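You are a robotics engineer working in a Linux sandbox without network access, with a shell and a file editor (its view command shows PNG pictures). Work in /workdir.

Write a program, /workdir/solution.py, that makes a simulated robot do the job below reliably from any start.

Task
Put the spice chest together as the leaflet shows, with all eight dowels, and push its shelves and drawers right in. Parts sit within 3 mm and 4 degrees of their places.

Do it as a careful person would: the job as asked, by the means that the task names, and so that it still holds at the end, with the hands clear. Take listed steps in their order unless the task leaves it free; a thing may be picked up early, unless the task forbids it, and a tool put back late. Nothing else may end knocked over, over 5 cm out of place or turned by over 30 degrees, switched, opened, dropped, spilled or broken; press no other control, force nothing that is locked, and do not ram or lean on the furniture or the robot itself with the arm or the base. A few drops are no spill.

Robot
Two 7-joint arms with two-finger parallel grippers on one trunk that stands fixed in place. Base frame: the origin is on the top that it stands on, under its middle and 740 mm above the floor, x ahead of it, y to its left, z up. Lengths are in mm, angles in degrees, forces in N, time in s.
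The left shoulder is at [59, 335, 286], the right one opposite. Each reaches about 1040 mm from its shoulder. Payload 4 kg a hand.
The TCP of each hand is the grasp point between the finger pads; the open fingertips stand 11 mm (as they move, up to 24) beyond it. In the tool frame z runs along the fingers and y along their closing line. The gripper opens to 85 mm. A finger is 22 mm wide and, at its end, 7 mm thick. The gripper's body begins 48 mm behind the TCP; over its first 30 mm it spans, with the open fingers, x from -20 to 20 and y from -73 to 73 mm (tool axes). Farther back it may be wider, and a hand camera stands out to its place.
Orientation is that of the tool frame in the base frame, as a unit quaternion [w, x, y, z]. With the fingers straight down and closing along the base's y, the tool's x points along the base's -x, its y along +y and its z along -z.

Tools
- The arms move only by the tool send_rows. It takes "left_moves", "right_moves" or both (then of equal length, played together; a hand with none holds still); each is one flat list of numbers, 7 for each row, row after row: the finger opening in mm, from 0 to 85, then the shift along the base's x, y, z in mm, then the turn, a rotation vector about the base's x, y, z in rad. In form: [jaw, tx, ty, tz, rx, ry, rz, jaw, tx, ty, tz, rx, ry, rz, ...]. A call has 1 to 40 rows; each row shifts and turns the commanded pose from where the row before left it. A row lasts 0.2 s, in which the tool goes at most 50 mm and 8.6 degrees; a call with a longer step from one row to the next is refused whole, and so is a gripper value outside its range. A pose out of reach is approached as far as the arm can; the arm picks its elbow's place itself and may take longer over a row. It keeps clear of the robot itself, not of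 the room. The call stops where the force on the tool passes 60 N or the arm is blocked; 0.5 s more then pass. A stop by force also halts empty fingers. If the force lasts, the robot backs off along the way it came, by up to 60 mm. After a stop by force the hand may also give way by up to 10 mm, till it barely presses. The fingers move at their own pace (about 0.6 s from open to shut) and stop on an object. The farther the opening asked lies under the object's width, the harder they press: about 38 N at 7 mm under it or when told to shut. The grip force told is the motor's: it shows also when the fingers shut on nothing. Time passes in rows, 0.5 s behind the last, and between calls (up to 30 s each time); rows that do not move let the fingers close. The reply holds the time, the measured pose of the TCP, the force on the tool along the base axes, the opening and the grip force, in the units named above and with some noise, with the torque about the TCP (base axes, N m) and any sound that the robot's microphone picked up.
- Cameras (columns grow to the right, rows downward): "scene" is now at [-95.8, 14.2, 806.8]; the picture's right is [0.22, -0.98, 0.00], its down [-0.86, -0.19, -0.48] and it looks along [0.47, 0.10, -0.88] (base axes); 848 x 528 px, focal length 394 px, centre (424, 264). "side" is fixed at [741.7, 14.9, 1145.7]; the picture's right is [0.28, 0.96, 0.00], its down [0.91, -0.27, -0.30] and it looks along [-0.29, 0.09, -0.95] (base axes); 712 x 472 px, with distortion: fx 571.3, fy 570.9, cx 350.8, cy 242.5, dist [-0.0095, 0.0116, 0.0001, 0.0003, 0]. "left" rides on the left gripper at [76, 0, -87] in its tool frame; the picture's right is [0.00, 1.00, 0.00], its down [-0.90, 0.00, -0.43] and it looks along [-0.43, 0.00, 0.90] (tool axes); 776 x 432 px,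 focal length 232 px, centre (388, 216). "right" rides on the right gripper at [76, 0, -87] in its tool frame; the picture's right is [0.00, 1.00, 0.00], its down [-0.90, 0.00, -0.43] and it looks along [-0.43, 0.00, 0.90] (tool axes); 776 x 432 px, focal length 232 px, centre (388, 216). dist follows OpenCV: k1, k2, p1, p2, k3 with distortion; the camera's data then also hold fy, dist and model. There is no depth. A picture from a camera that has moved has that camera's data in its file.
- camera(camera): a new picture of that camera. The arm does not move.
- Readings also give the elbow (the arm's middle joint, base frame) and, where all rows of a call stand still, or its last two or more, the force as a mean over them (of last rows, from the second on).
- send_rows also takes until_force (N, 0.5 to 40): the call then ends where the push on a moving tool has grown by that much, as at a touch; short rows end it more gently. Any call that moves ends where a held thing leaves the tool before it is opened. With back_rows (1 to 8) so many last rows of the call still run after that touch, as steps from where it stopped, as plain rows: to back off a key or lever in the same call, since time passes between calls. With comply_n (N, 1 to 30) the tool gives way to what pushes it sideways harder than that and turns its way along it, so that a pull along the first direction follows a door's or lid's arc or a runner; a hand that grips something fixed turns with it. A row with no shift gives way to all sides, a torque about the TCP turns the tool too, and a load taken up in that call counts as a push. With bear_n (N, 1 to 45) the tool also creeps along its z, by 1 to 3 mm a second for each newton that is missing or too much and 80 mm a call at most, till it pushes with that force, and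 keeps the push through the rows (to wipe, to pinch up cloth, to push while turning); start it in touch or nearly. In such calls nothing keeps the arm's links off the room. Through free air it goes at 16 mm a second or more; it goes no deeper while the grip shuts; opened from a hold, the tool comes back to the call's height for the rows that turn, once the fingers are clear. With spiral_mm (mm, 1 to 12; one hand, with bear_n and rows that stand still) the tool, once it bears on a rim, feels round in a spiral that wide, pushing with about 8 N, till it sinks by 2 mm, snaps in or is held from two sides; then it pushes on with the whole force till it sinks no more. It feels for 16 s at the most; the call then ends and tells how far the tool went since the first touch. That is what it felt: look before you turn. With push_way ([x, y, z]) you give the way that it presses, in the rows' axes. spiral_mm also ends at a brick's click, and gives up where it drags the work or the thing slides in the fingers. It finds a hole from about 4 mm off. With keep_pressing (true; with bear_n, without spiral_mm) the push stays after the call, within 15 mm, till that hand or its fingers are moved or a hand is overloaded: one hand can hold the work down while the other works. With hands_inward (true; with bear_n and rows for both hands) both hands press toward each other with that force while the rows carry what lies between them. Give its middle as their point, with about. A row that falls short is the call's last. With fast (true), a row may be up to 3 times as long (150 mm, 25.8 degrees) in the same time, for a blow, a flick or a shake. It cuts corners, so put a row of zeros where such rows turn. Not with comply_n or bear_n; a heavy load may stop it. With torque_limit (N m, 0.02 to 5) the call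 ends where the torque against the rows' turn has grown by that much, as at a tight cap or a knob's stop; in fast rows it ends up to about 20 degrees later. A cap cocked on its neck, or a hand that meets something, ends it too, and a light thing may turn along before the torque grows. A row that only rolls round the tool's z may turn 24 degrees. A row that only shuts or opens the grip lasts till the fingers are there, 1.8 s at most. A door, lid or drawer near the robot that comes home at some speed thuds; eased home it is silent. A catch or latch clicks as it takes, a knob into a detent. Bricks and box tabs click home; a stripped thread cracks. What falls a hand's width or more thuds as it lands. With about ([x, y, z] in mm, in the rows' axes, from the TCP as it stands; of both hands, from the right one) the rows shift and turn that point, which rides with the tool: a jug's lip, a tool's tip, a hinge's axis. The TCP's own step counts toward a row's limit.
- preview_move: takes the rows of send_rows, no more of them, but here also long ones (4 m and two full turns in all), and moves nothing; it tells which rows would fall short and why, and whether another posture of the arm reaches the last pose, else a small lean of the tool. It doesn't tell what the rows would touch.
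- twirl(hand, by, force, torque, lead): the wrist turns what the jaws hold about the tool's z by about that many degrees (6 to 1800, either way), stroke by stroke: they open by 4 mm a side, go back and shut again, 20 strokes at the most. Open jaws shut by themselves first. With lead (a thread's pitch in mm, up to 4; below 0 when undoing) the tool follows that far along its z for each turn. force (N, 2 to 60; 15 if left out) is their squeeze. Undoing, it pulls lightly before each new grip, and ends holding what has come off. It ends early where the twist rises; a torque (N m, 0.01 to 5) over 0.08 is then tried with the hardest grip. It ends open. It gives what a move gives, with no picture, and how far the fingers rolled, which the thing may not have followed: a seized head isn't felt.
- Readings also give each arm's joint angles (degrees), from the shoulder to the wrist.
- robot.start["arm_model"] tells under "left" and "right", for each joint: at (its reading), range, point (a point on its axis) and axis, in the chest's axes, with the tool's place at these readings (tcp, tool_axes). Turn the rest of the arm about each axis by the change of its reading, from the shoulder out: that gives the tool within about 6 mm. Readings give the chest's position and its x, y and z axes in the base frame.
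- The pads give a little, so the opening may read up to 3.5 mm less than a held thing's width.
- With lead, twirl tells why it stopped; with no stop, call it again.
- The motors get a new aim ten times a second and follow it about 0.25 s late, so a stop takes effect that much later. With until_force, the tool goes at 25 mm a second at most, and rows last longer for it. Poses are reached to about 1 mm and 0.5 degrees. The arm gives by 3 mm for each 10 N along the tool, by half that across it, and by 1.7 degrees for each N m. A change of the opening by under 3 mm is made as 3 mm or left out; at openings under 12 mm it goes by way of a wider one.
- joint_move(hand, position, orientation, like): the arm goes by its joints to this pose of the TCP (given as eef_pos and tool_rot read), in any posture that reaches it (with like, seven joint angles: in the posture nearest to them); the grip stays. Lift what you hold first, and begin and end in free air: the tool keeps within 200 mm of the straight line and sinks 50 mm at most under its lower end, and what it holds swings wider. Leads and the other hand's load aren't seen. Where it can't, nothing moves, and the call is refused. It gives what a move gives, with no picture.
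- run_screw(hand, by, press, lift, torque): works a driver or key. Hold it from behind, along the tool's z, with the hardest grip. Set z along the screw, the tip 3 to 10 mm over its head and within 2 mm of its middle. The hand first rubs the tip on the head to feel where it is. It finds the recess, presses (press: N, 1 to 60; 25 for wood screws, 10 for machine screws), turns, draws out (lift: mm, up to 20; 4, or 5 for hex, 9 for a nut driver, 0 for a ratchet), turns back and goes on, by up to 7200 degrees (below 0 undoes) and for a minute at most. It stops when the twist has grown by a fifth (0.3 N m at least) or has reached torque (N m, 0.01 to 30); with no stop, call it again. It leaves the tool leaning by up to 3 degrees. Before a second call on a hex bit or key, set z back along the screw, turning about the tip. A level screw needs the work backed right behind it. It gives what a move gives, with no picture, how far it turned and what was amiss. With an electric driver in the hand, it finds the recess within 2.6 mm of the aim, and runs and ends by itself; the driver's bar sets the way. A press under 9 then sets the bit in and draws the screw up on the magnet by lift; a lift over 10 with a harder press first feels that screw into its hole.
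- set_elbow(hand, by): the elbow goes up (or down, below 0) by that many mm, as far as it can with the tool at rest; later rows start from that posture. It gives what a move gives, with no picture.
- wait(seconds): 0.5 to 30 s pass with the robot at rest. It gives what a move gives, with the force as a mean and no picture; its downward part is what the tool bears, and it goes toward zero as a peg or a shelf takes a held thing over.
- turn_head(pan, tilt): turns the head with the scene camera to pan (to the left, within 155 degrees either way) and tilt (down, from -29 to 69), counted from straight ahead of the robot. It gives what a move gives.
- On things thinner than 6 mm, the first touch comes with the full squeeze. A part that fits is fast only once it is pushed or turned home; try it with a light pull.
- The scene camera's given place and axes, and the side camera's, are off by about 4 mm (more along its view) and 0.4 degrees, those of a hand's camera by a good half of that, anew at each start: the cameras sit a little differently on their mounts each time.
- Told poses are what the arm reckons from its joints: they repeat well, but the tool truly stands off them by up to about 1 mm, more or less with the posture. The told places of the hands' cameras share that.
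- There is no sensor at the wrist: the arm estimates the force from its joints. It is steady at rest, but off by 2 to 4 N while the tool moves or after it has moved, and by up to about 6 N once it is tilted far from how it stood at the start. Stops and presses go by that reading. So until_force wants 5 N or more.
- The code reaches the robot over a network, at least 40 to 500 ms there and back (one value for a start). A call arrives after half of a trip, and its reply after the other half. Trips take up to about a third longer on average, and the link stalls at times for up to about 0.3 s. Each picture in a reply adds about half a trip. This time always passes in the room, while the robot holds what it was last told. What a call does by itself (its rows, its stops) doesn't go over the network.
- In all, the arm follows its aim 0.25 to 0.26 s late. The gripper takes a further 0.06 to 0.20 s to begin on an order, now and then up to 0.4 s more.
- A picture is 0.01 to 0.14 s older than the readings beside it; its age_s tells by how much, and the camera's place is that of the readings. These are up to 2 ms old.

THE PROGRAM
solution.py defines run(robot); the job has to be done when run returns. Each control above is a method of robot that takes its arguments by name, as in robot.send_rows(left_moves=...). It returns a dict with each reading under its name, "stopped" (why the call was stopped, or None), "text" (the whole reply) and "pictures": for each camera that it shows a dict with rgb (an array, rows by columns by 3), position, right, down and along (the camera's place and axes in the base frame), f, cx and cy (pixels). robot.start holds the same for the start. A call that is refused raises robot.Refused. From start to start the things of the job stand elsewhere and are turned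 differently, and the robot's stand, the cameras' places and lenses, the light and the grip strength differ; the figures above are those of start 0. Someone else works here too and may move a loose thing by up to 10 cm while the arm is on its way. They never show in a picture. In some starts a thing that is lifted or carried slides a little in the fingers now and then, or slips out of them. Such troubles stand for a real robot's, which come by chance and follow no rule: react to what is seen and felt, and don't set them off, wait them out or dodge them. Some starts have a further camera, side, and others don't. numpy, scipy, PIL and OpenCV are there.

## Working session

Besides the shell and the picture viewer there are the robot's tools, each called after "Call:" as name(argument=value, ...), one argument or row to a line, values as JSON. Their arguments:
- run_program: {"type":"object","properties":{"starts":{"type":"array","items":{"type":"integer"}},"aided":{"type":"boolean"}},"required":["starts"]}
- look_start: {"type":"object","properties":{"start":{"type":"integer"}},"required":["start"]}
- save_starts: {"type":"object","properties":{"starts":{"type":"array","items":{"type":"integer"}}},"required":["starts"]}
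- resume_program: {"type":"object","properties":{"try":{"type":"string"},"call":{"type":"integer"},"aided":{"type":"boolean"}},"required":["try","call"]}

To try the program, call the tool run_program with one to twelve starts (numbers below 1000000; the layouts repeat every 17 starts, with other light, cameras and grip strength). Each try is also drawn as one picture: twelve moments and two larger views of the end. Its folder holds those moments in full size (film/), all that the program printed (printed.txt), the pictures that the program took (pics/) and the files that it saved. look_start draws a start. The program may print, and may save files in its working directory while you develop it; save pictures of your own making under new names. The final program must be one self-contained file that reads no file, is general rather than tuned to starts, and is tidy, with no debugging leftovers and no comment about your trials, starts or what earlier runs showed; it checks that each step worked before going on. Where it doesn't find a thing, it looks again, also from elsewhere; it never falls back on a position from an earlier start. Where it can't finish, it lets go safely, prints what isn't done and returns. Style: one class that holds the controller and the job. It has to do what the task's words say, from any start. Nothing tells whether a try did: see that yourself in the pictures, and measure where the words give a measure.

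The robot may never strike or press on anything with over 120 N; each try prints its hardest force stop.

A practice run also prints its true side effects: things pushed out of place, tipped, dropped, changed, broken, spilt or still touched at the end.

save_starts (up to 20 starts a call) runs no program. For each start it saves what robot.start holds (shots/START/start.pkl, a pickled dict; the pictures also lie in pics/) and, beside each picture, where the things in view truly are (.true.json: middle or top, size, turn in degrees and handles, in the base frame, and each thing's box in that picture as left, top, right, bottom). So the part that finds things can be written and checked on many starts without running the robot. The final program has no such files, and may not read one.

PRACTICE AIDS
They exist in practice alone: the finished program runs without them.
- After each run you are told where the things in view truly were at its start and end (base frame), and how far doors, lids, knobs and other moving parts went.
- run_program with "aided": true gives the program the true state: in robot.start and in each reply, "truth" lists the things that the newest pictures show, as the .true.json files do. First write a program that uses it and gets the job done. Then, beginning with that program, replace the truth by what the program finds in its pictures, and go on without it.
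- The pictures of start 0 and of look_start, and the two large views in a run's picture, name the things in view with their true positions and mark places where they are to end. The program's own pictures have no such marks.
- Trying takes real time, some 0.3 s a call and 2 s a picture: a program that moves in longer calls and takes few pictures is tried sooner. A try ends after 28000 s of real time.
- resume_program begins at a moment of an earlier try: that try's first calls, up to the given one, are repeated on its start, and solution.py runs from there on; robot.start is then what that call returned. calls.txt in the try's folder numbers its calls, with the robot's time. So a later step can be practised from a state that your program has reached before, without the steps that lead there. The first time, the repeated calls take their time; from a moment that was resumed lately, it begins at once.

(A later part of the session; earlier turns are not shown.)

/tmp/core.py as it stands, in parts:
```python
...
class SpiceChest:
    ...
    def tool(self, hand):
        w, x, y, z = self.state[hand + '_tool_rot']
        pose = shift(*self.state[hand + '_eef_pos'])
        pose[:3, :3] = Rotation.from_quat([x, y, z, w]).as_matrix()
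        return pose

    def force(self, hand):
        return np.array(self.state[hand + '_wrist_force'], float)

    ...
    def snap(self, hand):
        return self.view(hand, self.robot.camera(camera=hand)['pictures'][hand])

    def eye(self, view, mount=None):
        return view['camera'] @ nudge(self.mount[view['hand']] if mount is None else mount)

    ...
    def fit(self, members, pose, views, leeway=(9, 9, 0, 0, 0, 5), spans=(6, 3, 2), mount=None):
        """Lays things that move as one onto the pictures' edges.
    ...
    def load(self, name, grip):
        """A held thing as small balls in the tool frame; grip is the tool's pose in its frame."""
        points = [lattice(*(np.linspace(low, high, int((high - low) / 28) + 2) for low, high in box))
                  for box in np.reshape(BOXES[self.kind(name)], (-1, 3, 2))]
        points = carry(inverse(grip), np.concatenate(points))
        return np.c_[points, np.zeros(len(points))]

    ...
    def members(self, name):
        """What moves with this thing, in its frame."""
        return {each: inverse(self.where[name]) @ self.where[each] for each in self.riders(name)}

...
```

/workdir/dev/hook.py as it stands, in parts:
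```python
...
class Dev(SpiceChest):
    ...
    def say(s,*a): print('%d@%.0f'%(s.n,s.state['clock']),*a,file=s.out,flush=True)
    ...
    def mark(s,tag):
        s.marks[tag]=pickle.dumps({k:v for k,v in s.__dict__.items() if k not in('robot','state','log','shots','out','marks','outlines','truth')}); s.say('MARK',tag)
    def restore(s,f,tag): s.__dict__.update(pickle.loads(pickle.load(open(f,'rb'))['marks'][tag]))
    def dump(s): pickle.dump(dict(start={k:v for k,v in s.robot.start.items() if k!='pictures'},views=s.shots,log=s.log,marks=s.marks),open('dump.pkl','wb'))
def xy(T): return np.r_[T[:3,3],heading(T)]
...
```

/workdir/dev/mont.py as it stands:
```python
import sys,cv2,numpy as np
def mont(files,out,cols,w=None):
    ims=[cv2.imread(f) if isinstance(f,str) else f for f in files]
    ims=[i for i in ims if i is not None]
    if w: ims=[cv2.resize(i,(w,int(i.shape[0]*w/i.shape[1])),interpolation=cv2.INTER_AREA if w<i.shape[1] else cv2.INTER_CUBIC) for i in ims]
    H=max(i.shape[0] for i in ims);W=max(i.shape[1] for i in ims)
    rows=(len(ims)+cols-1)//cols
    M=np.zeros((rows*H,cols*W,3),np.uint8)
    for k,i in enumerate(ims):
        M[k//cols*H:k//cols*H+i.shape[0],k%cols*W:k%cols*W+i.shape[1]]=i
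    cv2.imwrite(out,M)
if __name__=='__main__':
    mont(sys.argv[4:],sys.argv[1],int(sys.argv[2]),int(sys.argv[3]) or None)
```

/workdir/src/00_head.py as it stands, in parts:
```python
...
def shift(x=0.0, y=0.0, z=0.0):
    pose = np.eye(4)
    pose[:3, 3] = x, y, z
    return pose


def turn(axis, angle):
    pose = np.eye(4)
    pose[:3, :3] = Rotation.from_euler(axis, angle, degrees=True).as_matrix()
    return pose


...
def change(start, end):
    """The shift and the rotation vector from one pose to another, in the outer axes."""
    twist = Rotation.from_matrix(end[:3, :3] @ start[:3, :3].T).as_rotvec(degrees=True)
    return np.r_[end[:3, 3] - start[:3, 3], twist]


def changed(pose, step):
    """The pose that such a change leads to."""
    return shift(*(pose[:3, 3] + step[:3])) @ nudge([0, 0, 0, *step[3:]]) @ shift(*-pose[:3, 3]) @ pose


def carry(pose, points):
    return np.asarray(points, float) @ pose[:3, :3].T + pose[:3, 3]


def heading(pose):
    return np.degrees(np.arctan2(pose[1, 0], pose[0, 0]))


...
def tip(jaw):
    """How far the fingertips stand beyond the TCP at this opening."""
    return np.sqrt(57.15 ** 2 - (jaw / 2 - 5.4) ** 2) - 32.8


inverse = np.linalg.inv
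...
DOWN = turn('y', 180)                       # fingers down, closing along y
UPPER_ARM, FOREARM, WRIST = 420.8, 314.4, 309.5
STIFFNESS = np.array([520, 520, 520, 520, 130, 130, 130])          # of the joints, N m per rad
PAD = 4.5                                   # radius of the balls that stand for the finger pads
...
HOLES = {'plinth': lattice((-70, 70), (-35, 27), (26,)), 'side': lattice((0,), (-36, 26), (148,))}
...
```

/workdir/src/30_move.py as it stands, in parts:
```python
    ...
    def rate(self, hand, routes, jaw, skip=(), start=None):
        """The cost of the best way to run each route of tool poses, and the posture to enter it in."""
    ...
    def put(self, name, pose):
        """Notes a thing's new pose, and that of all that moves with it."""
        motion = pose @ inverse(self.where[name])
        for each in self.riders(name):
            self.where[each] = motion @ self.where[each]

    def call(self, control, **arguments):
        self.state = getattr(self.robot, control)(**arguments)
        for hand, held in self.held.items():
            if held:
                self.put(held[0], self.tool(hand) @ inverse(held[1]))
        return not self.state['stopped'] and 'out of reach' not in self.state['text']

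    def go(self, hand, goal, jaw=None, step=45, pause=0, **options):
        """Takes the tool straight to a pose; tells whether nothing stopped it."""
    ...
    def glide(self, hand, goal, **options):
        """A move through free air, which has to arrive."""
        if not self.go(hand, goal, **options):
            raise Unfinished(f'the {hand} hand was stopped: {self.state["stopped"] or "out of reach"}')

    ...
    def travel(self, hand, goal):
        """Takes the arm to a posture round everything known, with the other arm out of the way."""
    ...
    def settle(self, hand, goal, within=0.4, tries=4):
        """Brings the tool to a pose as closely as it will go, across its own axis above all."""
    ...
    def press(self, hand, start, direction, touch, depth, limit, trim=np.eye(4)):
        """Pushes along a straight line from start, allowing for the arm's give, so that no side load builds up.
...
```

```bash
cd /workdir && cat src/30_move.py src/40_find.py; cat dev/hook.py dev/mk.sh dev/lg.sh; cat /tmp/b.py
```

```text
    # ------------------------------------------------------------------ planning

    def load(self, name, grip):
        """A held thing as small balls in the tool frame; grip is the tool's pose in its frame."""
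        points = [lattice(*(np.linspace(low, high, int((high - low) / 28) + 2) for low, high in box))
                  for box in np.reshape(BOXES[self.kind(name)], (-1, 3, 2))]
        points = carry(inverse(grip), np.concatenate(points))
        return np.c_[points, np.zeros(len(points))]

    def gap(self, balls, skip=(), table=True):
        """For each set of balls, the least distance to the table and the things; the pads need less of it."""
        flat = balls.reshape(-1, 4).astype(np.float32)
        least = np.minimum(flat[:, 2] - flat[:, 3], 60) if table else np.full(len(flat), 60, np.float32)
        for pose, half in self.solids([name for name in self.where if name not in skip]):
            extent = np.abs(pose[:3, :3]) @ half + 60
            near = np.flatnonzero(flat[:, 2] - flat[:, 3] < pose[2, 3] + extent[2])
            near = near[(np.abs(flat[near, :2] - pose[:2, 3]) < extent[:2] + flat[near, 3:]).all(1)]
            beyond = np.abs((flat[near, :3] - pose[:3, 3]) @ pose[:3, :3]) - half
            distance = np.linalg.norm(np.maximum(beyond, 0), axis=1) + np.minimum(beyond.max(1), 0)
            least[near] = np.minimum(least[near], distance - flat[near, 3])
        least[flat[:, 3] == PAD] *= 4
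        return least.reshape(balls.shape[:-1]).min(-1)

    def room(self, hand, postures, jaw, skip=(), load=None, other=None):
        """The free room round the arm, and round what it carries, in each posture."""
        extra = self.hand_balls(jaw) if load is None else np.r_[self.hand_balls(jaw), load]
        balls = self.balls(hand, postures, extra)
        least = self.gap(balls, skip)
        mate = HANDS[hand == 'left']
        other = self.body(mate) if other is None else other
        outer = balls[:, 12:] if load is not None else balls[:, 12:][:, balls[0, 12:, 3] > 20]
        for own, rest in ((balls[:, balls[0, :, 3] > 20], other[other[:, 3] > 20]), (outer, self.column(hand))):
            for ball in rest:
                least = np.minimum(least, (np.linalg.norm(own[..., :3] - ball[:3], axis=2) - own[..., 3]).min(1)
                                   - ball[3] - 15)
        return least

    def margin(self, hand, postures):
        limits = self.arms[hand]['range']
        return np.minimum(postures - limits[:, 0], limits[:, 1] - postures).min(-1)

    def rate(self, hand, routes, jaw, skip=(), start=None):
        """The cost of the best way to run each route of tool poses, and the posture to enter it in."""
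        routes = np.array(routes)
        ways = lattice(range(len(routes)), (0, 20, -20, 40, -40, 65, -65), (1, -1))
        which = ways[:, 0].astype(int)
        posture, miss = self.postures(hand, routes[which, -1], ways[:, 1], ways[:, 2])
        path = [posture]
        for k in range(routes.shape[1] - 2, -1, -1):
            posture, off = self.follow(hand, posture, routes[which, k])
            path.insert(0, posture)
            miss = np.maximum(miss, off)
        path = np.stack(path, 1)
        margin = self.margin(hand, path).min(1)
        start = self.joints(hand) if start is None else start
        cost = (np.abs(path[:, 0] - start).max(1) / 25 + np.abs(ways[:, 1]) / 12 + np.maximum(15 - margin, 0) / 2
                + np.maximum(40 - path[..., 3].min(1), 0) / 3 + np.maximum(25 - np.abs(path[..., 5]).min(1), 0) / 5)
        cost[(miss > 0.5) | (margin < 4) | (path[..., 3].min(1) < 14)] = np.inf
        alive = np.flatnonzero(np.isfinite(cost))
        if len(alive):
            mate = HANDS[hand == 'left']
            parked = self.balls(mate, self.rest(mate)[None], self.hand_balls(85))[0]
            room = self.room(hand, path[alive].reshape(-1, 7), jaw, skip, other=np.r_[self.column(mate), parked])
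            room = room.reshape(len(alive), -1).min(1)
            cost[alive] += np.where(room < 0, np.inf, np.maximum(14 - room, 0) ** 2 / 8)
        best = cost.reshape(len(routes), -1).argmin(1) + np.arange(len(routes)) * (len(ways) // len(routes))
        return cost[best], path[best, 0]

    def perch(self, hand, bearing, radius, tilt=0):
        """A posture high over the table, with the camera on the far side."""
        pose = (shift(*self.arms[hand]['shoulder'][:2]) @ turn('z', bearing) @ shift(radius, 0, 380)
                @ turn('y', -tilt) @ turn('z', 180) @ DOWN)
        return self.postures(hand, pose[None], np.zeros(1), np.ones(1))[0][0]

    def rest(self, hand):
        return self.perch(hand, 15 if hand == 'left' else -15, 320)

    def way(self, hand, goal):
        """A free way to a posture: how far to rise first and to sink last, and the postures between."""
        skip, load = (), None
        if self.held[hand]:
            name, grip = self.held[hand]
            skip = self.riders(name)
            load = np.concatenate([self.load(each, inverse(self.where[each]) @ self.where[name] @ grip)
                                   for each in skip])
        heights = np.arange(0, 321, 40.0)
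        ends = []
        for posture in (self.joints(hand), goal):
            pose, stack = self.chain(hand, posture[None])[0][0], [posture]
            for height in heights[1:]:
                (posture,), (miss,) = self.follow(hand, posture[None], (shift(z=height) @ pose)[None])
                if miss > 0.5 or self.margin(hand, posture) < 4 or posture[3] < 18:
                    break
                stack.append(posture)
            room = self.room(hand, np.array(stack), self.jaw[hand], skip, load)
            ends.append((stack[:np.argmax(np.r_[room, -99] < min(room[0], 10) - 3)], room))
        options = []
        for (up, first), (down, last) in itertools.product(enumerate(ends[0][0]), enumerate(ends[1][0])):
            for arch in (0, 20, 40):
                middle = (first + last) / 2 + arch * np.array([0, -1, 0, 0, 0, 0.5, 0])
                middle[5] -= arch * (middle[5] < 0)
                stops = [first, middle, last] if arch else [first, last]
                effort = np.abs(np.diff(stops, axis=0)).max(1).sum() / 20 + arch / 5
                options.append((effort + (up + down) / 5 + 0.6 * (up > 0) + 0.6 * (down > 0), up, down, stops))
        fallback = 0, None
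        for _, up, down, stops in sorted(options, key=lambda option: option[0]):
            path = np.concatenate([np.linspace(a, b, int(np.abs(b - a).max() / 3) + 4)
                                   for a, b in itertools.pairwise(stops)])
            if self.margin(hand, path).min() < min(3, self.margin(hand, stops[0])):
                continue
            room = self.room(hand, path, self.jaw[hand], skip, load).min()
            if room >= 25 or room >= max(min(ends[0][1][up], ends[1][1][down]) - 2, 12):
                return heights[up], heights[down], stops
            if room > fallback[0] + 1:
                fallback = room, (heights[up], heights[down], stops)
        if fallback[1] is None:
            raise Unfinished(f'the {hand} arm finds no free way')
        return fallback[1]

    # ------------------------------------------------------------------ moving

    def riders(self, name):
        """The things that move with this one."""
        return [each for each, group in self.group.items() if group == self.group[name]]

    def put(self, name, pose):
        """Notes a thing's new pose, and that of all that moves with it."""
        motion = pose @ inverse(self.where[name])
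        for each in self.riders(name):
            self.where[each] = motion @ self.where[each]

    def call(self, control, **arguments):
        self.state = getattr(self.robot, control)(**arguments)
        for hand, held in self.held.items():
            if held:
                self.put(held[0], self.tool(hand) @ inverse(held[1]))
        return not self.state['stopped'] and 'out of reach' not in self.state['text']

    def go(self, hand, goal, jaw=None, step=45, pause=0, **options):
        """Takes the tool straight to a pose; tells whether nothing stopped it."""
        if jaw is not None:
            self.jaw[hand] = float(jaw)
        move = change(self.aim[hand], goal)
        count = int(np.ceil(max(np.linalg.norm(move[:3]) / step, np.linalg.norm(move[3:]) / 8, 0.5)))
        row = [self.jaw[hand], *(move[:3] / count).tolist(), *np.radians(move[3:] / count).tolist()]
        rows = row * count + [self.jaw[hand], 0, 0, 0, 0, 0, 0] * pause
        for first in range(0, len(rows), 280):
            if not self.call('send_rows', **{hand + '_moves': rows[first:first + 280]}, **options):
                self.aim[hand] = self.tool(hand)
                return False
        self.aim[hand] = goal
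        return True

    def glide(self, hand, goal, **options):
        """A move through free air, which has to arrive."""
        if not self.go(hand, goal, **options):
            raise Unfinished(f'the {hand} hand was stopped: {self.state["stopped"] or "out of reach"}')

    def grip(self, hand, jaw):
        self.go(hand, self.aim[hand], jaw)
        return self.state[hand + '_opening']

    def swing(self, hand, goal):
        """Takes the arm to a posture along a straight line in its joints."""
        start = self.joints(hand)
        path = self.chain(hand, np.linspace(start, goal, 9))[0]
        if np.linalg.norm(path[:, :3, 3] - np.linspace(path[0, :3, 3], path[-1, :3, 3], 9), axis=1).max() > 130:
            self.swing(hand, (start + goal) / 2)
            return self.swing(hand, goal)
        x, y, z, w = Rotation.from_matrix(path[-1, :3, :3]).as_quat().tolist()
        arrived = self.call('joint_move', hand=hand, position=path[-1, :3, 3].tolist(), orientation=[w, x, y, z],
                            like=goal.tolist())
        self.aim[hand] = path[-1] if arrived else self.tool(hand)
        if not arrived:
            raise Unfinished(f'the {hand} arm was stopped: {self.state["stopped"]}')

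    def travel(self, hand, goal):
        """Takes the arm to a posture round everything known, with the other arm out of the way."""
        mate = HANDS[hand == 'left']
        for each, posture in ((mate, self.rest(mate)), (hand, goal)):
            pose = self.chain(each, posture[None])[0][0]
            move = change(self.tool(each), pose)
            if np.linalg.norm(move[:3]) < 3 and np.linalg.norm(move[3:]) < 2:
                continue
            up, down, stops = self.way(each, posture)
            if up:
                self.glide(each, shift(z=up) @ self.aim[each])
            for stop in stops[1:]:
                self.swing(each, stop)
            if down:
                self.glide(each, pose)

    def settle(self, hand, goal, within=0.4, tries=4):
        """Brings the tool to a pose as closely as it will go, across its own axis above all."""
        wanted = goal
        for attempt in range(tries):
            self.glide(hand, wanted, step=25)
            miss = change(self.tool(hand), goal)
            across = np.linalg.norm(miss[:3] @ goal[:3, :2])
            if across < within + 0.05 * attempt and abs(miss[:3] @ goal[:3, 2]) < 1 and np.abs(miss[3:]).max() < 0.3:
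                break
            wanted = changed(wanted, miss * 0.6)
        return changed(wanted, miss * 0.5) @ inverse(goal)

    def give(self, hand, direction):
        """How the tool's aim runs ahead of it for each newton that it pushes with."""
        motion = self.jacobian(*self.chain(hand, self.joints(hand)[None]))[0]
        twist = motion.T @ (motion[:, :3] @ direction / STIFFNESS)
        return np.r_[1000 * twist[:3], np.degrees(twist[3:])]

    def press(self, hand, start, direction, touch, depth, limit, trim=np.eye(4)):
        """Pushes along a straight line from start, allowing for the arm's give, so that no side load builds up.

        It expects to meet resistance after touch mm, and ends at depth or at limit newtons.
        Returns how far the tool went; the push is taken off again.
        """
        give = self.give(hand, direction)
        spring = give[:3] @ direction
        skew = give / spring - np.r_[direction, 0, 0, 0]
        idle = self.force(hand) @ direction
        sent, lag, stiff, gone = touch, 0, 0.5, 0
        while True:
            step = np.clip((limit - lag / spring) * spring + 0.5, 1.5, 3.5)
            sent += step
            goal = changed(trim @ start, np.r_[direction * sent, 0, 0, 0] + skew * (lag + stiff * step))
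            free = self.go(hand, goal, step=6)
            gone = (self.tool(hand) - start)[:3, 3] @ direction
            stiff = np.clip((sent - gone - lag) / step, 0, 1)
            lag = max(sent - gone, 0)
            if not free or gone >= depth or idle - self.force(hand) @ direction >= limit or lag > 1.6 * limit * spring:
                break
        self.go(hand, shift(*direction * gone) @ trim @ start, step=8)
        return gone

    # ------------------------------------------------------------------ finding things

    def members(self, name):
        """What moves with this thing, in its frame."""
        return {each: inverse(self.where[name]) @ self.where[each] for each in self.riders(name)}

    def survey(self):
        """Looks over the table with both hands and finds everything."""
        for hand in HANDS:
            self.glide(hand, shift(z=max(380 - self.tool(hand)[2, 3], 0)) @ self.aim[hand], jaw=85)
        views = []
        for hand, stations in (('left', ((-45, 280, 0), (-50, 520, 10), (-20, 520, 10), (10, 520, 10))),
                               ('right', ((-15, 320, 0), (-10, 520, 10), (25, 520, 10), (60, 520, 10), (55, 280, 0)))):
            for station in stations:
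                self.travel(hand, self.perch(hand, *station))
                views.append(self.snap(hand))
        self.take_stock(views)

    def take_stock(self, views):
        for group, members in GROUPS.items():
            fits = []
            for pose, score in self.search(group, views):
                pose, quality, _ = self.fit(members, pose, views)
                fits.append((score + quality, pose))
            merit, pose = max(fits, key=lambda fit: fit[0])
            if merit < 0.9:
                raise Unfinished(f'the {group} was not found')
            for name, place in members.items():
                self.where[name], self.group[name] = pose @ place, group

    @staticmethod
    def above(point, yaw, height, lead=25):
        """The tool's pose, fingers down, that has the camera so high over a point and lead mm past it."""
        return shift(*point) @ turn('z', yaw) @ DOWN @ shift(lead - CAMERA[0], 0, -CAMERA[2] - height)

    def calibrate(self, hand, name):
        """Finds how the hand's camera sits, from pictures of one thing taken with the wrist turned about."""
        point = carry(self.where[name], (0, 0, 25))
        x, y, _ = point - self.arms[hand]['shoulder']
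        yaw = np.degrees(np.arctan2(y, x)) + 180
        views = []
        for roll, height, aside in ((-90, 290, 0), (-90, 180, 0), (0, 200, 70), (0, 200, -70), (90, 180, 0), (90, 290, 0)):
            poses = [self.above(point, yaw + roll, height + rise, 10) @ shift(y=aside) for rise in (0, 40, 80, 120)]
            cost, postures = self.rate(hand, [[pose] for pose in poses], 85)
            if np.isfinite(cost).any():
                self.travel(hand, postures[np.argmin(cost + 3 * np.arange(4))])
                views.append(self.snap(hand))
        pose, quality, _ = self.fit(self.members(name), self.where[name], views, (9, 9, 1, 0, 0, 5), (9, 5, 3, 2, 2),
                                    mount=(1.5, 1.5, 2.5, 0.2, 0.2, 0.2))
        self.put(name, pose)
        return quality


import pickle, time
np.set_printoptions(precision=2,suppress=True,linewidth=220)
class Dev(SpiceChest):
    def __init__(s,robot):
        s.log=[]; s.shots=[]; s.truth=robot.start.get('truth'); s.n=0; s.out=open('log.txt','w'); s.marks={}
        super().__init__(robot)
    def say(s,*a): print('%d@%.0f'%(s.n,s.state['clock']),*a,file=s.out,flush=True)
    def call(s,control,**k):
        s.n+=1; ok=super().call(control,**k)
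        if not ok: s.say('STOP',control,s.state['stopped'],[l[:160] for l in s.state['text'].split('\n') if not l.startswith(('left_','right_','chest ','head ','clock','left joints','right joints','stopped'))])
        return ok
    def go(s,h,goal,*a,**k):
        r=super().go(h,goal,*a,**k)
        s.log.append(dict(n=s.n,h=h,goal=goal,tool=s.tool(h),q=s.joints(h),F=s.force(h),T=s.state[h+'_ft_torque'],op=s.state[h+'_opening'],t=s.state['clock'],ok=r)); return r
    def snap(s,h):
        s.n+=1; r=s.robot.camera(camera=h); p=r['pictures'][h]; s.truth=r.get('truth',s.truth)
        s.shots.append(dict(p,n=s.n,hand=h,q={k:s.joints(k) for k in HANDS},jaw=s.state[h+'_opening'],where=dict(s.where),group=dict(s.group),mount=s.mount[h].copy(),held=s.held[h],tool=s.tool(h),truth=s.truth))
        return s.view(h,p)
    def show(s,*names):
        s.say('   truth',[(t['name'][-6:],[int(v) for v in t['centre']],int(t['yaw']),t['tilt'],t['foot_top_z']) for t in s.truth or [] if any(n in t['name'] for n in names)])
    def mark(s,tag):
        s.marks[tag]=pickle.dumps({k:v for k,v in s.__dict__.items() if k not in('robot','state','log','shots','out','marks','outlines','truth')}); s.say('MARK',tag)
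    def restore(s,f,tag): s.__dict__.update(pickle.loads(pickle.load(open(f,'rb'))['marks'][tag]))
    def dump(s): pickle.dump(dict(start={k:v for k,v in s.robot.start.items() if k!='pictures'},views=s.shots,log=s.log,marks=s.marks),open('dump.pkl','wb'))
def xy(T): return np.r_[T[:3,3],heading(T)]
def run(robot):
    s=Dev(robot)
    try: body(s)
    except BaseException as e:
        import traceback; s.say(traceback.format_exc()[-1500:]); print('FAILED',repr(e)[:200])
    finally: s.dump()
#!/bin/bash
cd /workdir; cat src/*.py dev/hook.py $1 > solution.py; python3 -m py_compile solution.py
#!/bin/bash
cd /workdir; date; n=$(ls runs | tail -1 | cut -d_ -f1); for d in runs/${n}_*; do echo "== $d"; grep -E "${2:-.}" $d/log.txt | cut -c1-${1:-220}; done
def body(s):
    t=time.time(); s.survey(); s.say('survey',time.time()-t)
    h='right'
    s.say('cal',s.calibrate(h,'plinth'),s.mount[h],xy(s.where['plinth']))
    s.mark('cal')
    Z=np.array([0,0,-1.])
    def radial(p):
        x,y,_=p-s.arms[h]['shoulder']; return np.degrees(np.arctan2(y,x))
    for i,hole in enumerate(HOLES['plinth']):
        name=f'dowel {i}'; yaws=np.arange(0,360,15)
        G=lambda yaw:shift(*s.where[name][:3,3])@turn('z',yaw)@shift(z=38.3)@DOWN
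        cost,Q=s.rate(h,[[G(y)@shift(-40,0,-55),G(y)@shift(z=-30),G(y)] for y in yaws],22,[name])
        k=cost.argmin(); yaw=yaws[k]; s.travel(h,Q[k]); s.grip(h,22); v=s.snap(h)
        T,q,n=s.fit(s.members('block'),s.where['block'],[v],(5,5,2,0,0,3)); s.put('block',T)
        D,q2,n2=s.fit({name:np.eye(4)},s.where[name],[v],(1,1,0,0,0,0),(2,1.5)); s.say(name,'block',xy(T),q,n,'dowel',(D-s.where[name])[:2,3],q2,n2)
        s.where[name]=D
        s.glide(h,G(yaw)@shift(z=-30)); s.settle(h,G(yaw),.6,2); op=s.grip(h,0)
        off=inverse(s.tool(h))@carry(D,(0,0,24)).tolist().__add__([1]); s.say('grip',op,off)
        grip=inverse(D)@s.tool(h); grip=turn('z',heading(grip)+180)@DOWN@shift(-off[0],0,-grip[2,3])
        s.group[name]=name; s.held[h]=name,grip
        s.glide(h,s.aim[h]@shift(z=-45))
        H=lambda yaw:shift(*carry(s.where['plinth'],hole))@turn('z',yaw)@grip
        cost,Q=s.rate(h,[[H(y)@shift(-40,0,-45),H(y)@shift(z=-4),H(y)@shift(z=13)] for y in yaws],8,[name,'plinth'])
        rel=np.array([heading(H(y))-radial(H(y)[:3,3]) for y in yaws])
        cost=cost+6*(np.abs(np.cos(np.radians(rel))) if i%2==0 else np.abs(np.sin(np.radians(rel))))
        k=cost.argmin(); yaw=yaws[k]; s.travel(h,Q[k]); v=s.snap(h); was=xy(s.where['plinth'])
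        T,q,n=s.fit(s.members('plinth'),s.where['plinth'],[v],(5,5,1,0,0,3)); s.put('plinth',T); s.say('plinth',xy(T)-was,q,n,'rel',rel[k]%360)
        start=H(yaw)@shift(z=-3); trim=s.settle(h,start); s.say('miss',change(start,s.tool(h)))
        a=len(s.log); gone=s.press(h,start,Z,3,3+12,26,trim)
        def rep(a):
            for l in s.log[a:]: s.say('     sent %.1f'%((start-l['goal'])[2,3]),(change(start,l['tool']).reshape(2,3)@start[:3,:3]).ravel().round(1),'F',(l['F']@start[:3,:3]).round(1))
        rep(a)
        s.held[h]=None; s.grip(h,22); s.glide(h,H(yaw)@shift(z=-30)); s.grip(h,0); v=s.snap(h)
        P=carry(s.where['plinth'],hole)
        near=lambda:[(t['tilt'],t['foot_top_z']) for t in s.truth if 'dowel' in t['name'] and np.hypot(*(t['centre'][:2]-P[:2]))<40]
        s.say('   after grip',gone-3,near())
        start=shift(*P)@turn('z',heading(H(yaw))+180)@shift(z=19+tip(0)+16-min(gone-3,12)+6)@DOWN; trim=s.settle(h,start,1,2)
        a=len(s.log); gone=s.press(h,start,Z,2,30,40,trim); rep(a)
        s.say('   top at',start[2,3]-gone-tip(0))
        s.glide(h,start@shift(-40,0,-40)); v=s.snap(h); s.say('   after press',near())
        s.where[name]=s.where['plinth']@shift(*hole)@shift(z=-16); s.group[name]='plinth'
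    s.mark('dowels')
```

View /workdir/start0/pics/000_side.png

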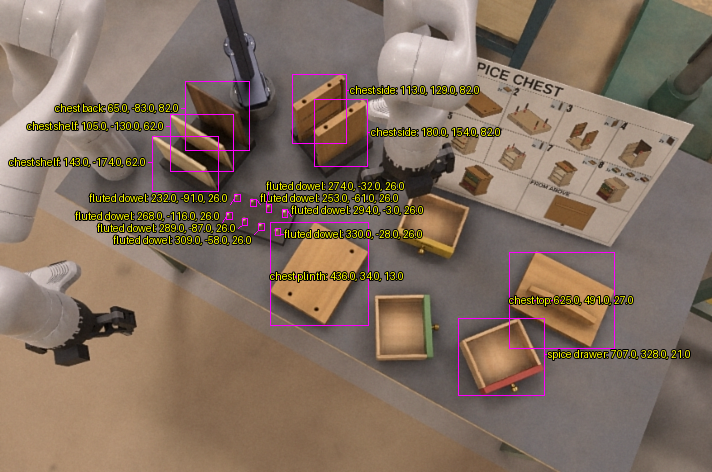

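```bash
cd /workdir && ls runs; ls runs/011_start19; sed -n 1,70p runs/011_start19/log.txt | cut -c1-170; cat dev/off.py; python3 -c "
import json;d=json.load(open('shots/0/pics/000_side.true.json'));print(type(d)); 
for t in (d if isinstance(d,list) else d.get('things',d)): print(str(t)[:260])" | head -30
```

```text
002_start1
003_start1
004_start1
005_start1
006_start1
007_start1
008_start1
009_start1
010_start17
010_start18
010_start24
010_start28
011_start19
011_start20
011_start21
calls.txt
dump.pkl
film
film.png
log.txt
pics
printed.txt
solution.py
21@38 survey 70.31663799285889
33@90 cal 0.9959390862944163 [ 1.25  2.38  1.56 -0.01  0.07 -0.11] [ 426.38   66.61   -0.22 -128.94]
33@90 MARK cal
36@94 dowel 0 block [ 449.18 -104.57    0.5  -132.7 ] 0.7991921869943494 217 dowel [-0.2   0.16] 1.0 18
39@97 grip 7.9 [-0.35 -0.21 14.2   1.  ]
42@100 plinth [-0.15  0.26 -0.08 -0.01] 0.9932885906040269 105 rel 96.31425879990388
43@102 miss [-0.32 -0.2  -0.89  0.    0.    0.06]
52@110      sent 6.1 [ 0.1 -0.3  5.5 -0.1  0.1 -0.1] F [-0.2  0.1 -1.7]
52@110      sent 9.6 [ 0.  -0.4  5.5 -0.2  0.1 -0.1] F [ 0.6 -1.2 -6.8]
52@110      sent 13.1 [ 0.3 -0.2  5.6  0.2 -0.1 -0.1] F [ 0.8  2.7 -8.8]
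52@110      sent 16.6 [ 0.2 -0.3  5.8  0.1  0.1 -0.2] F [  0.8   3.3 -14.4]
52@110      sent 20.1 [ 0.1 -0.6  6.6 -0.3  0.1 -0.2] F [  0.4   6.5 -15.8]
52@110      sent 23.6 [ 0.1 -0.2  8.5  0.   0.1 -0.2] F [  1.    8.1 -17.4]
52@110      sent 27.1 [ 0.2 -0.4 11.5  0.   0.1 -0.2] F [  0.4   9.1 -18.6]
52@110      sent 30.6 [ 0.4 -0.2 15.1  0.   0.1 -0.2] F [  0.1   7.8 -19.1]
52@110      sent 14.6 [ 0.3 -0.2 15.1  0.1  0.1 -0.2] F [ 0.3 -0.6 -0.6]
56@113    after grip 12.092984436893147 [(0, [21.0, 56.0])]
68@124      sent 5.9 [ 0.1  0.2 -0.5 -0.1  0.1 -0.2] F [ 0.7 -0.6 -9.7]
68@124      sent 9.4 [ 0.1 -1.3 -0.1  0.5 -0.  -0.1] F [  0.2   2.9 -12.3]
68@124      sent 12.9 [ 0.3 -1.8 -0.   0.3  0.  -0.1] F [  0.1   2.4 -16.9]
68@124      sent 16.4 [ 0.3 -2.6  0.4  0.3 -0.1 -0.1] F [ -0.6   4.1 -20.7]
68@124      sent 19.9 [ 0.1 -2.8  0.8  0.4  0.2 -0.1] F [ -0.3   4.9 -23.8]
68@124      sent 23.4 [-0.1 -3.3  1.6  0.6  0.2 -0.1] F [  0.4   5.5 -27.4]
68@124      sent 26.9 [ 0.1 -3.5  2.1  0.8 -0.1  0.1] F [  0.2   5.1 -31.4]
68@124      sent 30.4 [ 0.1 -3.5  2.2  0.8 -0.  -0.1] F [ -0.4   5.9 -36.4]
68@124      sent 33.9 [ 0.2 -3.5  2.3  0.7 -0.2  0.1] F [ -0.9   7.4 -39.1]
68@124      sent 37.4 [ 0.2 -3.5  2.4  0.8 -0.1  0.1] F [ -0.8   7.6 -44.1]
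68@124      sent 2.7 [-0.1 -0.4  1.9 -0.1 -0.2  0.3] F [ 0.  -2.  -2.2]
68@124    top at 52.3056900911875
70@125    after press [(5, [18.0, 53.0])]
73@128 dowel 1 block [ 449.01 -105.13   -0.77 -132.52] 0.7657171666514182 207 dowel [-0.06  0.13] 1.0 18
76@132 grip 7.9 [-0.05 -0.21 14.07  1.  ]
79@139 plinth [ 0.57 -0.5   0.25 -0.35] 0.7980860181199679 135 rel 357.1804743803532
80@141 miss [ 0.24 -0.08 -0.61  0.   -0.    0.07]
90@150      sent 6.2 [-0.5  0.   5.8  0.1  0.1 -0.1] F [ 1.1 -0.3 -0.4]
90@150      sent 9.7 [ 0.2 -0.2  7.  -0.   0.1 -0.1] F [-0.4  0.  -5.2]
90@150      sent 13.2 [ 0.3 -0.3  7.1 -0.1  0.1 -0.1] F [ 1.5 -1.3 -7.9]
90@150      sent 16.7 [ 0.2 -0.2  7.5  0.1  0.1 -0.1] F [  3.3   0.2 -11.4]
90@150      sent 20.2 [-0.3 -0.3  7.7 -0.1  0.1  0. ] F [  4.6   0.  -13.6]
90@150      sent 23.7 [-1.6 -0.1 10.1 -0.2 -0.3  0. ] F [  6.3  -0.6 -15.7]
90@150      sent 27.2 [-1.7 -0.1 12.3 -0.2 -0.4 -0.1] F [  3.8   0.2 -18. ]
90@150      sent 30.7 [-2.1  0.  14.8 -0.2 -0.4 -0.1] F [  3.6  -0.2 -20.8]
90@150      sent 34.2 [-2.4 -0.  16.8 -0.1 -0.3 -0.2] F [  4.3  -0.8 -21.5]
90@150      sent 16.5 [-2.   0.  16.8 -0.  -0.5 -0.2] F [-2.1 -0.7 -2.2]
94@154    after grip 13.814800761616738 [(5, [19.0, 55.0])]
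105@164 STOP send_rows stopped in row 1 (right hand): the arm was blocked; the commanded pose is now the measured one ['stops so far: 1']
106@164      sent 5.6 [ 0.9 -0.   1.2 -0.   0.  -0.2] F [ 1.1  1.2 -5.2]
106@164      sent 9.1 [ 0.2  0.   1.3 -0.2  0.2 -0.2] F [ 3.1  1.6 -8.6]
106@164      sent 12.6 [-0.7  0.1  1.4 -0.2 -0.1  0.2] F [  4.9   0.7 -12. ]
106@164      sent 16.1 [-0.9  0.   1.7 -0.3 -0.6  0.3] F [  3.6   0.6 -17.6]
106@164      sent 19.6 [-1.2  0.1  1.9 -0.1 -0.3  0.2] F [  4.5   0.5 -20.9]
106@164      sent 23.1 [-1.3 -0.   2.  -0.2 -0.2  0.2] F [  5.3   0.3 -24.8]
106@164      sent 26.6 [-1.3 -0.   2.1 -0.1 -0.4  0.3] F [  7.7   1.  -27.2]
106@164      sent 30.1 [-1.4  0.1  2.2 -0.2 -0.1  0.3] F [  9.8   0.7 -31.7]
106@164      sent 33.6 [-1.3  0.2  2.4 -0.3 -0.2  0.2] F [ 10.3   0.  -35.1]
106@164      sent 37.1 [-1.5  0.3  1.8 -0.2 -0.2  0.2] F [-0.3 -1.1 -0.3]
106@164      sent 2.0 [ 0.3  0.2  2.  -0.2 -0.3  0.2] F [-0.9 -0.6 -1.3]
106@164    top at 53.1056900911875
108@165    after press [(5, [18.0, 54.0])]
111@169 dowel 2 block [ 448.39 -105.59   -0.52 -132.7 ] 0.8252694669194246 191 dowel [0.22 0.01] 1.0 19
115@174 grip 7.9 [ 0.09 -0.15 13.92  1.  ]
118@178 plinth [ 0.22  0.04 -0.03  0.13] 0.8724578349821029 138 rel 276.0673501794852
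122@182 miss [ 0.   -0.39  0.36  0.11 -0.03  0.01]
131@190      sent 6.9 [-0.  -0.   5.9 -0.5  0.  -0. ] F [-0.3 -0.4 -3.2]
131@190      sent 10.4 [ 0.2 -0.4  7.  -0.5  0.  -0. ] F [-0.7  0.7 -6.4]
131@190      sent 13.9 [-0.1 -0.3  8.  -0.4 -0.  -0. ] F [-0.4 -3.6 -8.7]
131@190      sent 17.4 [-0.  -0.2  8.3 -0.4  0.2 -0. ] F [  0.4  -5.6 -13.3]
131@190      sent 20.9 [ 0.1  0.1  9.8 -0.4 -0.1 -0. ] F [  0.6  -8.4 -16.3]
131@190      sent 23.9 [-0.  -0.  11.6 -0.1 -0.1 -0. ] F [  0.1  -9.3 -17.6]
131@190      sent 25.7 [-0.  -0.  13.7 -0.1 -0.1 -0. ] F [  0.2  -8.1 -18. ]
import sys,glob,pickle,types,numpy as np,cv2,time,json
np.set_printoptions(precision=2,suppress=True,linewidth=220)
sys.path.insert(0,'/workdir/dev')
from mont import mont
SRC=''.join(open(f).read() for f in sorted(glob.glob('/workdir/src/*.py')))
open('/tmp/core.py','w').write(SRC); sys.path.insert(0,'/tmp')
import core
from core import *
def job(start): return SpiceChest(types.SimpleNamespace(start=start))
def mkview(s,h,pic,q,jaw=None):
    s.state=dict(s.state)
    for k in HANDS: s.state[k+'_joint angles']=q[k]
    if jaw is not None: s.state[h+'_opening']=jaw
    return s.view(h,pic)
def survey(f):
    d=pickle.load(open(f,'rb')); s=job(d['start'])
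    return s,[mkview(s,v['hand'],v,v['q']) for v in d['views']],d['start'].get('truth')
def overlay(s,v,poses,zoom=2,mask=True,crop=None):
    im=cv2.resize(np.clip(v['rgb'],0,255).astype(np.uint8)[:,:,::-1],None,fx=zoom,fy=zoom,interpolation=cv2.INTER_CUBIC)
    if mask:
        cs,_=cv2.findContours(cv2.resize(v['clear'],None,fx=zoom,fy=zoom,interpolation=0),cv2.RETR_LIST,cv2.CHAIN_APPROX_SIMPLE); cv2.drawContours(im,cs,-1,(255,0,255),1)
    al={**s.where,**poses}; sol=s.solids([n for n in al if s.kind(n)!='dowel'],al); P=[]
    for n,T in poses.items():
        o=s.outlines[s.kind(n)].copy(); o[:,:3]=carry(T,o[:,:3]); o[:,3:12]=(o[:,3:12].reshape(-1,3)@T[:3,:3].T).reshape(-1,9)
        e=s.edges(v,o,sol,2)
        if e:
            for p in s.project(v,o[e['index'],:3]): cv2.circle(im,(int((p[0]*zoom-.5)*8),int((p[1]*zoom-.5)*8)),8,(255,255,0),-1,cv2.LINE_AA,3); P.append(p*zoom)
    if crop and P:
        a=np.maximum(np.min(P,0)-crop,0).astype(int); b=(np.max(P,0)+crop).astype(int); im=im[a[1]:b[1],a[0]:b[0]]
    return im
def xy(T): return np.r_[T[:3,3],heading(T)]
def truth_groups(tr):
    g=lambda n:[t for t in tr if t['name']==n]; F=lambda p,yaw:shift(p[0],p[1],0)@turn('z',yaw); o={}
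    t=g('chest plinth')[0]; o['plinth']=F(t['centre'],t['yaw'])
    if g('chest top'): t=g('chest top')[0]; o['top']=F(t['centre'],t['yaw'])
    if g('spice drawer'): t=g('spice drawer')[0]; o['drawer red']=F(t['centre'],t['yaw']+90+90)@shift(0,9,0)
    t=g('fluted dowel'); o['block']=F(np.mean([u['centre'] for u in t],0),t[0]['yaw'])
    t=g('chest side'); o['siderack']=F(np.mean([u['centre'] for u in t],0),t[0]['yaw'])
    t=g('chest shelf'); o['shelfrack']=F(np.mean([u['centre'] for u in t],0),t[0]['yaw'])@shift(0,29,0)
    return o
def members(G):
    return {n:T@p for g,T in G.items() for n,p in GROUPS[g].items()}
<class 'dict'>
{'name': 'chest plinth', 'centre': [436.0, 34.0, 13.0], 'size': [172.0, 130.0, 26.0], 'yaw': 133.0, 'tilt': 0, 'foot_top_z': [0.0, 26.0], 'box': [270, 222, 368, 325]}
{'name': 'chest side', 'centre': [113.0, 129.0, 82.0], 'size': [16.0, 120.0, 148.0], 'yaw': 21.0, 'tilt': 0, 'foot_top_z': [8.0, 156.0], 'box': [292, 74, 346, 143]}
{'name': 'chest side', 'centre': [180.0, 154.0, 82.0], 'size': [16.0, 120.0, 148.0], 'yaw': -159.0, 'tilt': 180, 'foot_top_z': [8.0, 156.0], 'box': [314, 99, 367, 166]}
{'name': 'chest back', 'centre': [65.0, -83.0, 82.0], 'size': [133.0, 6.0, 147.0], 'yaw': 41.0, 'tilt': 3, 'foot_top_z': [8.0, 155.0], 'box': [185, 81, 249, 150]}
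{'name': 'chest shelf', 'centre': [143.0, -174.0, 62.0], 'size': [133.0, 108.0, 8.0], 'yaw': 41.0, 'tilt': 90, 'foot_top_z': [8.0, 116.0], 'box': [152, 136, 218, 191]}
{'name': 'chest shelf', 'centre': [105.0, -130.0, 62.0], 'size': [133.0, 108.0, 8.0], 'yaw': 41.0, 'tilt': 90, 'foot_top_z': [8.0, 116.0], 'box': [170, 114, 233, 171]}
{'name': 'fluted dowel', 'centre': [268.0, -116.0, 26.0], 'size': [8.0, 8.0, 35.0], 'yaw': 55.0, 'tilt': 0, 'foot_top_z': [8.0, 43.0], 'box': [226, 212, 232, 219]}
{'name': 'fluted dowel', 'centre': [289.0, -87.0, 26.0], 'size': [8.0, 8.0, 35.0], 'yaw': 55.0, 'tilt': 0, 'foot_top_z': [8.0, 43.0], 'box': [242, 218, 247, 225]}
{'name': 'fluted dowel', 'centre': [309.0, -58.0, 26.0], 'size': [8.0, 8.0, 35.0], 'yaw': 55.0, 'tilt': 0, 'foot_top_z': [8.0, 43.0], 'box': [258, 223, 264, 230]}
{'name': 'fluted dowel', 'centre': [330.0, -28.0, 26.0], 'size': [8.0, 8.0, 35.0], 'yaw': 55.0, 'tilt': 0, 'foot_top_z': [8.0, 43.0], 'box': [275, 228, 280, 235]}
{'name': 'fluted dowel', 'centre': [232.0, -91.0, 26.0], 'size': [8.0, 8.0, 35.0], 'yaw': 55.0, 'tilt': 0, 'foot_top_z': [8.0, 43.0], 'box': [234, 194, 240, 201]}
{'name': 'fluted dowel', 'centre': [253.0, -61.0, 26.0], 'size': [8.0, 8.0, 35.0], 'yaw': 55.0, 'tilt': 0, 'foot_top_z': [8.0, 43.0], 'box': [250, 199, 256, 206]}
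{'name': 'fluted dowel', 'centre': [274.0, -32.0, 26.0], 'size': [8.0, 8.0, 35.0], 'yaw': 55.0, 'tilt': 0, 'foot_top_z': [8.0, 43.0], 'box': [266, 204, 271, 212]}
{'name': 'fluted dowel', 'centre': [294.0, -3.0, 26.0], 'size': [8.0, 8.0, 35.0], 'yaw': 55.0, 'tilt': 0, 'foot_top_z': [8.0, 43.0], 'box': [282, 209, 287, 217]}
{'name': 'chest top', 'centre': [625.0, 491.0, 27.0], 'size': [172.0, 130.0, 54.0], 'yaw': -135.0, 'tilt': 0, 'foot_top_z': [0.0, 54.0], 'box': [509, 252, 614, 348]}
{'name': 'spice drawer', 'centre': [707.0, 328.0, 21.0], 'size': [122.0, 125.0, 43.0], 'yaw': 95.0, 'tilt': 0, 'foot_top_z': [0.0, 43.0], 'box': [458, 318, 544, 395]}
```

```bash
cd /workdir && python3 - <<'E'
import re
p='src/00_head.py'; t=open(p).read()
t=t.replace("STIFFNESS = np.array([520, 520, 520, 520, 130, 130, 130])          # of the joints, N m per rad","STIFFNESS = 1000.0                          # of each joint, N m per rad\nSAG = 0.33                                  # what the tool gives besides, mm per N")
open(p,'w').write(t)
p='src/30_move.py'; t=open(p).read()
t=t.replace("return np.r_[1000 * twist[:3], np.degrees(twist[3:])]","return np.r_[1000 * twist[:3] + SAG * direction, np.degrees(twist[3:])]")
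open(p,'w').write(t)
E
cat > /tmp/b.py <<'E'
import glob
def body(s):
    for f in glob.glob('/workdir/runs/011_*/dump.pkl'):
        d=pickle.load(open(f,'rb')); v=[v for v in d['views'] if v['n']==33][0]
        if np.abs(v['tool']-s.tool('right')).max()<1: s.restore(f,'cal')
    h='right'
    Z=np.array([0,0,-1.])
    def radial(p):
        x,y,_=p-s.arms[h]['shoulder']; return np.degrees(np.arctan2(y,x))
    for i,hole in enumerate(HOLES['plinth']):
        name=f'dowel {i}'; yaws=np.arange(0,360,15)
        G=lambda yaw:shift(*s.where[name][:3,3])@turn('z',yaw)@shift(z=38.3)@DOWN
        cost,Q=s.rate(h,[[G(y)@shift(-40,0,-55),G(y)@shift(z=-30),G(y)] for y in yaws],22,[name])
        k=cost.argmin(); yaw=yaws[k]; s.travel(h,Q[k]); s.grip(h,22); v=s.snap(h)
        T,q,n=s.fit(s.members('block'),s.where['block'],[v],(5,5,2,0,0,3)); s.put('block',T)
        D,q2,n2=s.fit({name:np.eye(4)},s.where[name],[v],(1,1,0,0,0,0),(2,1.5))
        s.where[name]=D
        s.glide(h,G(yaw)@shift(z=-30)); s.settle(h,G(yaw),.6,2); op=s.grip(h,0)
        off=inverse(s.tool(h))@carry(D,(0,0,24)).tolist().__add__([1]); s.say(name,'grip',op,off,s.state[h+'_finger_force'])
        grip=inverse(D)@s.tool(h); grip=turn('z',heading(grip)+180)@DOWN@shift(-off[0],0,-grip[2,3])
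        s.group[name]=name; s.held[h]=name,grip
        s.glide(h,s.aim[h]@shift(z=-45))
        H=lambda yaw:shift(*carry(s.where['plinth'],hole))@turn('z',yaw)@grip
        cost,Q=s.rate(h,[[H(y)@shift(-40,0,-45),H(y)@shift(z=-4),H(y)@shift(z=13)] for y in yaws],8,[name,'plinth'])
        rel=np.array([heading(H(y))-radial(H(y)[:3,3]) for y in yaws])
        cost=cost+6*(np.abs(np.cos(np.radians(rel))) if i!=2 else np.abs(np.sin(np.radians(rel))))
        k=cost.argmin(); yaw=yaws[k]; s.travel(h,Q[k]); v=s.snap(h); was=xy(s.where['plinth'])
        T,q,n=s.fit(s.members('plinth'),s.where['plinth'],[v],(5,5,1,0,0,3)); s.put('plinth',T); s.say('plinth',xy(T)-was,'%.2f'%q,'rel %d'%(rel[k]%360))
        start=H(yaw)@shift(z=-3); trim=s.settle(h,start)
        def rep(a):
            s.say('     '+' | '.join('%.1f %s %s'%((start-l['tool'])[2,3],(change(start,l['tool'])[:3]@start[:3,:2]).round(1),(l['F']@start[:3,:3]).round().astype(int)) for l in s.log[a:]).replace('  ',' ').replace('[ ','['))
        a=len(s.log)
        if i==3:
            s.go(h,s.aim[h],pause=2,bear_n=25,spiral_mm=3); s.say(s.state['text'][-300:]); s.aim[h]=s.tool(h); gone=(start-s.tool(h))[2,3]; s.go(h,s.tool(h))
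        elif i==1:
            give=s.give(h,Z); spring=give[:3]@Z; skew=give/spring-np.r_[Z,0,0,0]; sent=4; lag=0
            for j in range(9):
                rows=[]; at=s.aim[h]
                for m in range(1,9):
                    r=1.2*(m<8)
                    g=changed(trim@start,np.r_[Z*(sent+3.5*m/8)+r*np.array([np.cos(m*1.05),np.sin(m*1.05),0]),0,0,0]+skew*(lag+1.5*m/8))
                    mv=change(at,g); rows+=[0,*mv[:3].tolist(),*np.radians(mv[3:]).tolist()]; at=g
                s.call('send_rows',right_moves=rows); s.aim[h]=at; sent+=3.5; gone=(start-s.tool(h))[2,3]; lag=sent-gone
                s.log.append(dict(tool=s.tool(h),F=s.force(h),goal=at))
                if gone>15: break
            s.go(h,shift(z=-gone)@trim@start)
        else: gone=s.press(h,start,Z,3,3+12,26,trim)
        rep(a)
        s.held[h]=None; s.grip(h,22); s.glide(h,H(yaw)@shift(z=-30)); s.grip(h,0); v=s.snap(h)
        P=carry(s.where['plinth'],hole)
        near=lambda:[(t['tilt'],t['foot_top_z']) for t in s.truth if 'dowel' in t['name'] and np.hypot(*(t['centre'][:2]-P[:2]))<40]
        s.say('   after grip %.1f'%(gone-3),near())
        top=near()[0][1][1]
        start=shift(*P[:2],0)@turn('z',heading(H(yaw))+180)@shift(z=top+tip(0)+2)@DOWN; trim=s.settle(h,start,1,2)
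        a=len(s.log); gone=s.press(h,start,Z,1,30,42,trim); rep(a)
        s.say('   top at %.1f'%(start[2,3]-gone-tip(0)))
        s.glide(h,start@shift(-40,0,-40)); v=s.snap(h); s.say('   after press',near())
        s.where[name]=s.where['plinth']@shift(*hole)@shift(z=-16); s.group[name]='plinth'
    s.mark('dowels')
E
dev/mk.sh /tmp/b.py; sed -n 30,36p runs/011_start19/calls.txt | cut -c1-150
```

```text
30 87.4 s joint_move
31 87.8 s camera
32 89.5 s joint_move
33 89.7 s camera
34 92.1 s joint_move
35 93.5 s send_rows
36 93.6 s camera
```

Call:
resume_program(
  try="011_start19",
  call=33,
  aided=true,
)

```text
start 19: the program ran to its end; ended at 258 s after 154 calls; force stops 0; side effects: none; picture: runs/012_start19/film.png
truly, at the start (base frame, mm): chest plinth middle [426.0, 67.0, 13.0], turned -129.0 degrees; chest side middle [148.0, 29.0, 82.0], turned 46.0 degrees; chest side middle [199.0, 81.0, 82.0], turned -134.0 degrees; chest back middle [99.0, -102.0, 82.0], turned 26.0 degrees; chest shelf middle [151.0, -210.0, 62.0], turned 26.0 degrees; chest shelf middle [126.0, -158.0, 62.0], turned 26.0 degrees; fluted dowel middle [428.0, -159.0, 26.0], turned 47.0 degrees; fluted dowel middle [453.0, -133.0, 26.0], turned 47.0 degrees; fluted dowel middle [477.0, -106.0, 26.0], turned 47.0 degrees; fluted dowel middle [502.0, -80.0, 26.0], turned 47.0 degrees; fluted dowel middle [396.0, -129.0, 26.0], turned 47.0 degrees; fluted dowel middle [420.0, -103.0, 26.0], turned 47.0 degrees; fluted dowel middle [445.0, -76.0, 26.0], turned 47.0 degrees; fluted dowel middle [469.0, -50.0, 26.0], turned 47.0 degrees; chest top middle [699.0, 469.0, 27.0], turned -121.0 degrees; spice drawer middle [781.0, 291.0, 21.0], turned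 123.0 degrees
truly, at the end (base frame, mm): chest plinth middle [431.0, 75.0, 13.0], turned -128.0 degrees; chest side middle [148.0, 29.0, 82.0], turned 46.0 degrees; chest side middle [199.0, 81.0, 82.0], turned -134.0 degrees; chest back middle [99.0, -102.0, 82.0], turned 26.0 degrees; chest shelf middle [151.0, -210.0, 62.0], turned 26.0 degrees; chest shelf middle [126.0, -158.0, 62.0], turned 26.0 degrees; fluted dowel middle [427.0, -161.0, 26.0], turned 48.0 degrees; fluted dowel middle [451.0, -134.0, 26.0], turned 48.0 degrees; fluted dowel middle [409.0, 3.0, 28.0], turned 5.0 degrees; fluted dowel middle [496.0, 113.0, 28.0], turned 31.0 degrees; fluted dowel middle [395.0, -131.0, 26.0], turned 48.0 degrees; fluted dowel middle [419.0, -105.0, 26.0], turned 48.0 degrees; fluted dowel middle [360.0, 41.0, 28.0], turned 121.0 degrees; fluted dowel middle [447.0, 151.0, 28.0], turned 64.0 degrees; chest top middle [699.0, 469.0, 27.0], turned -121.0 degrees; spice drawer middle [781.0, 291.0, 21.0], turned 123.0 degrees
```

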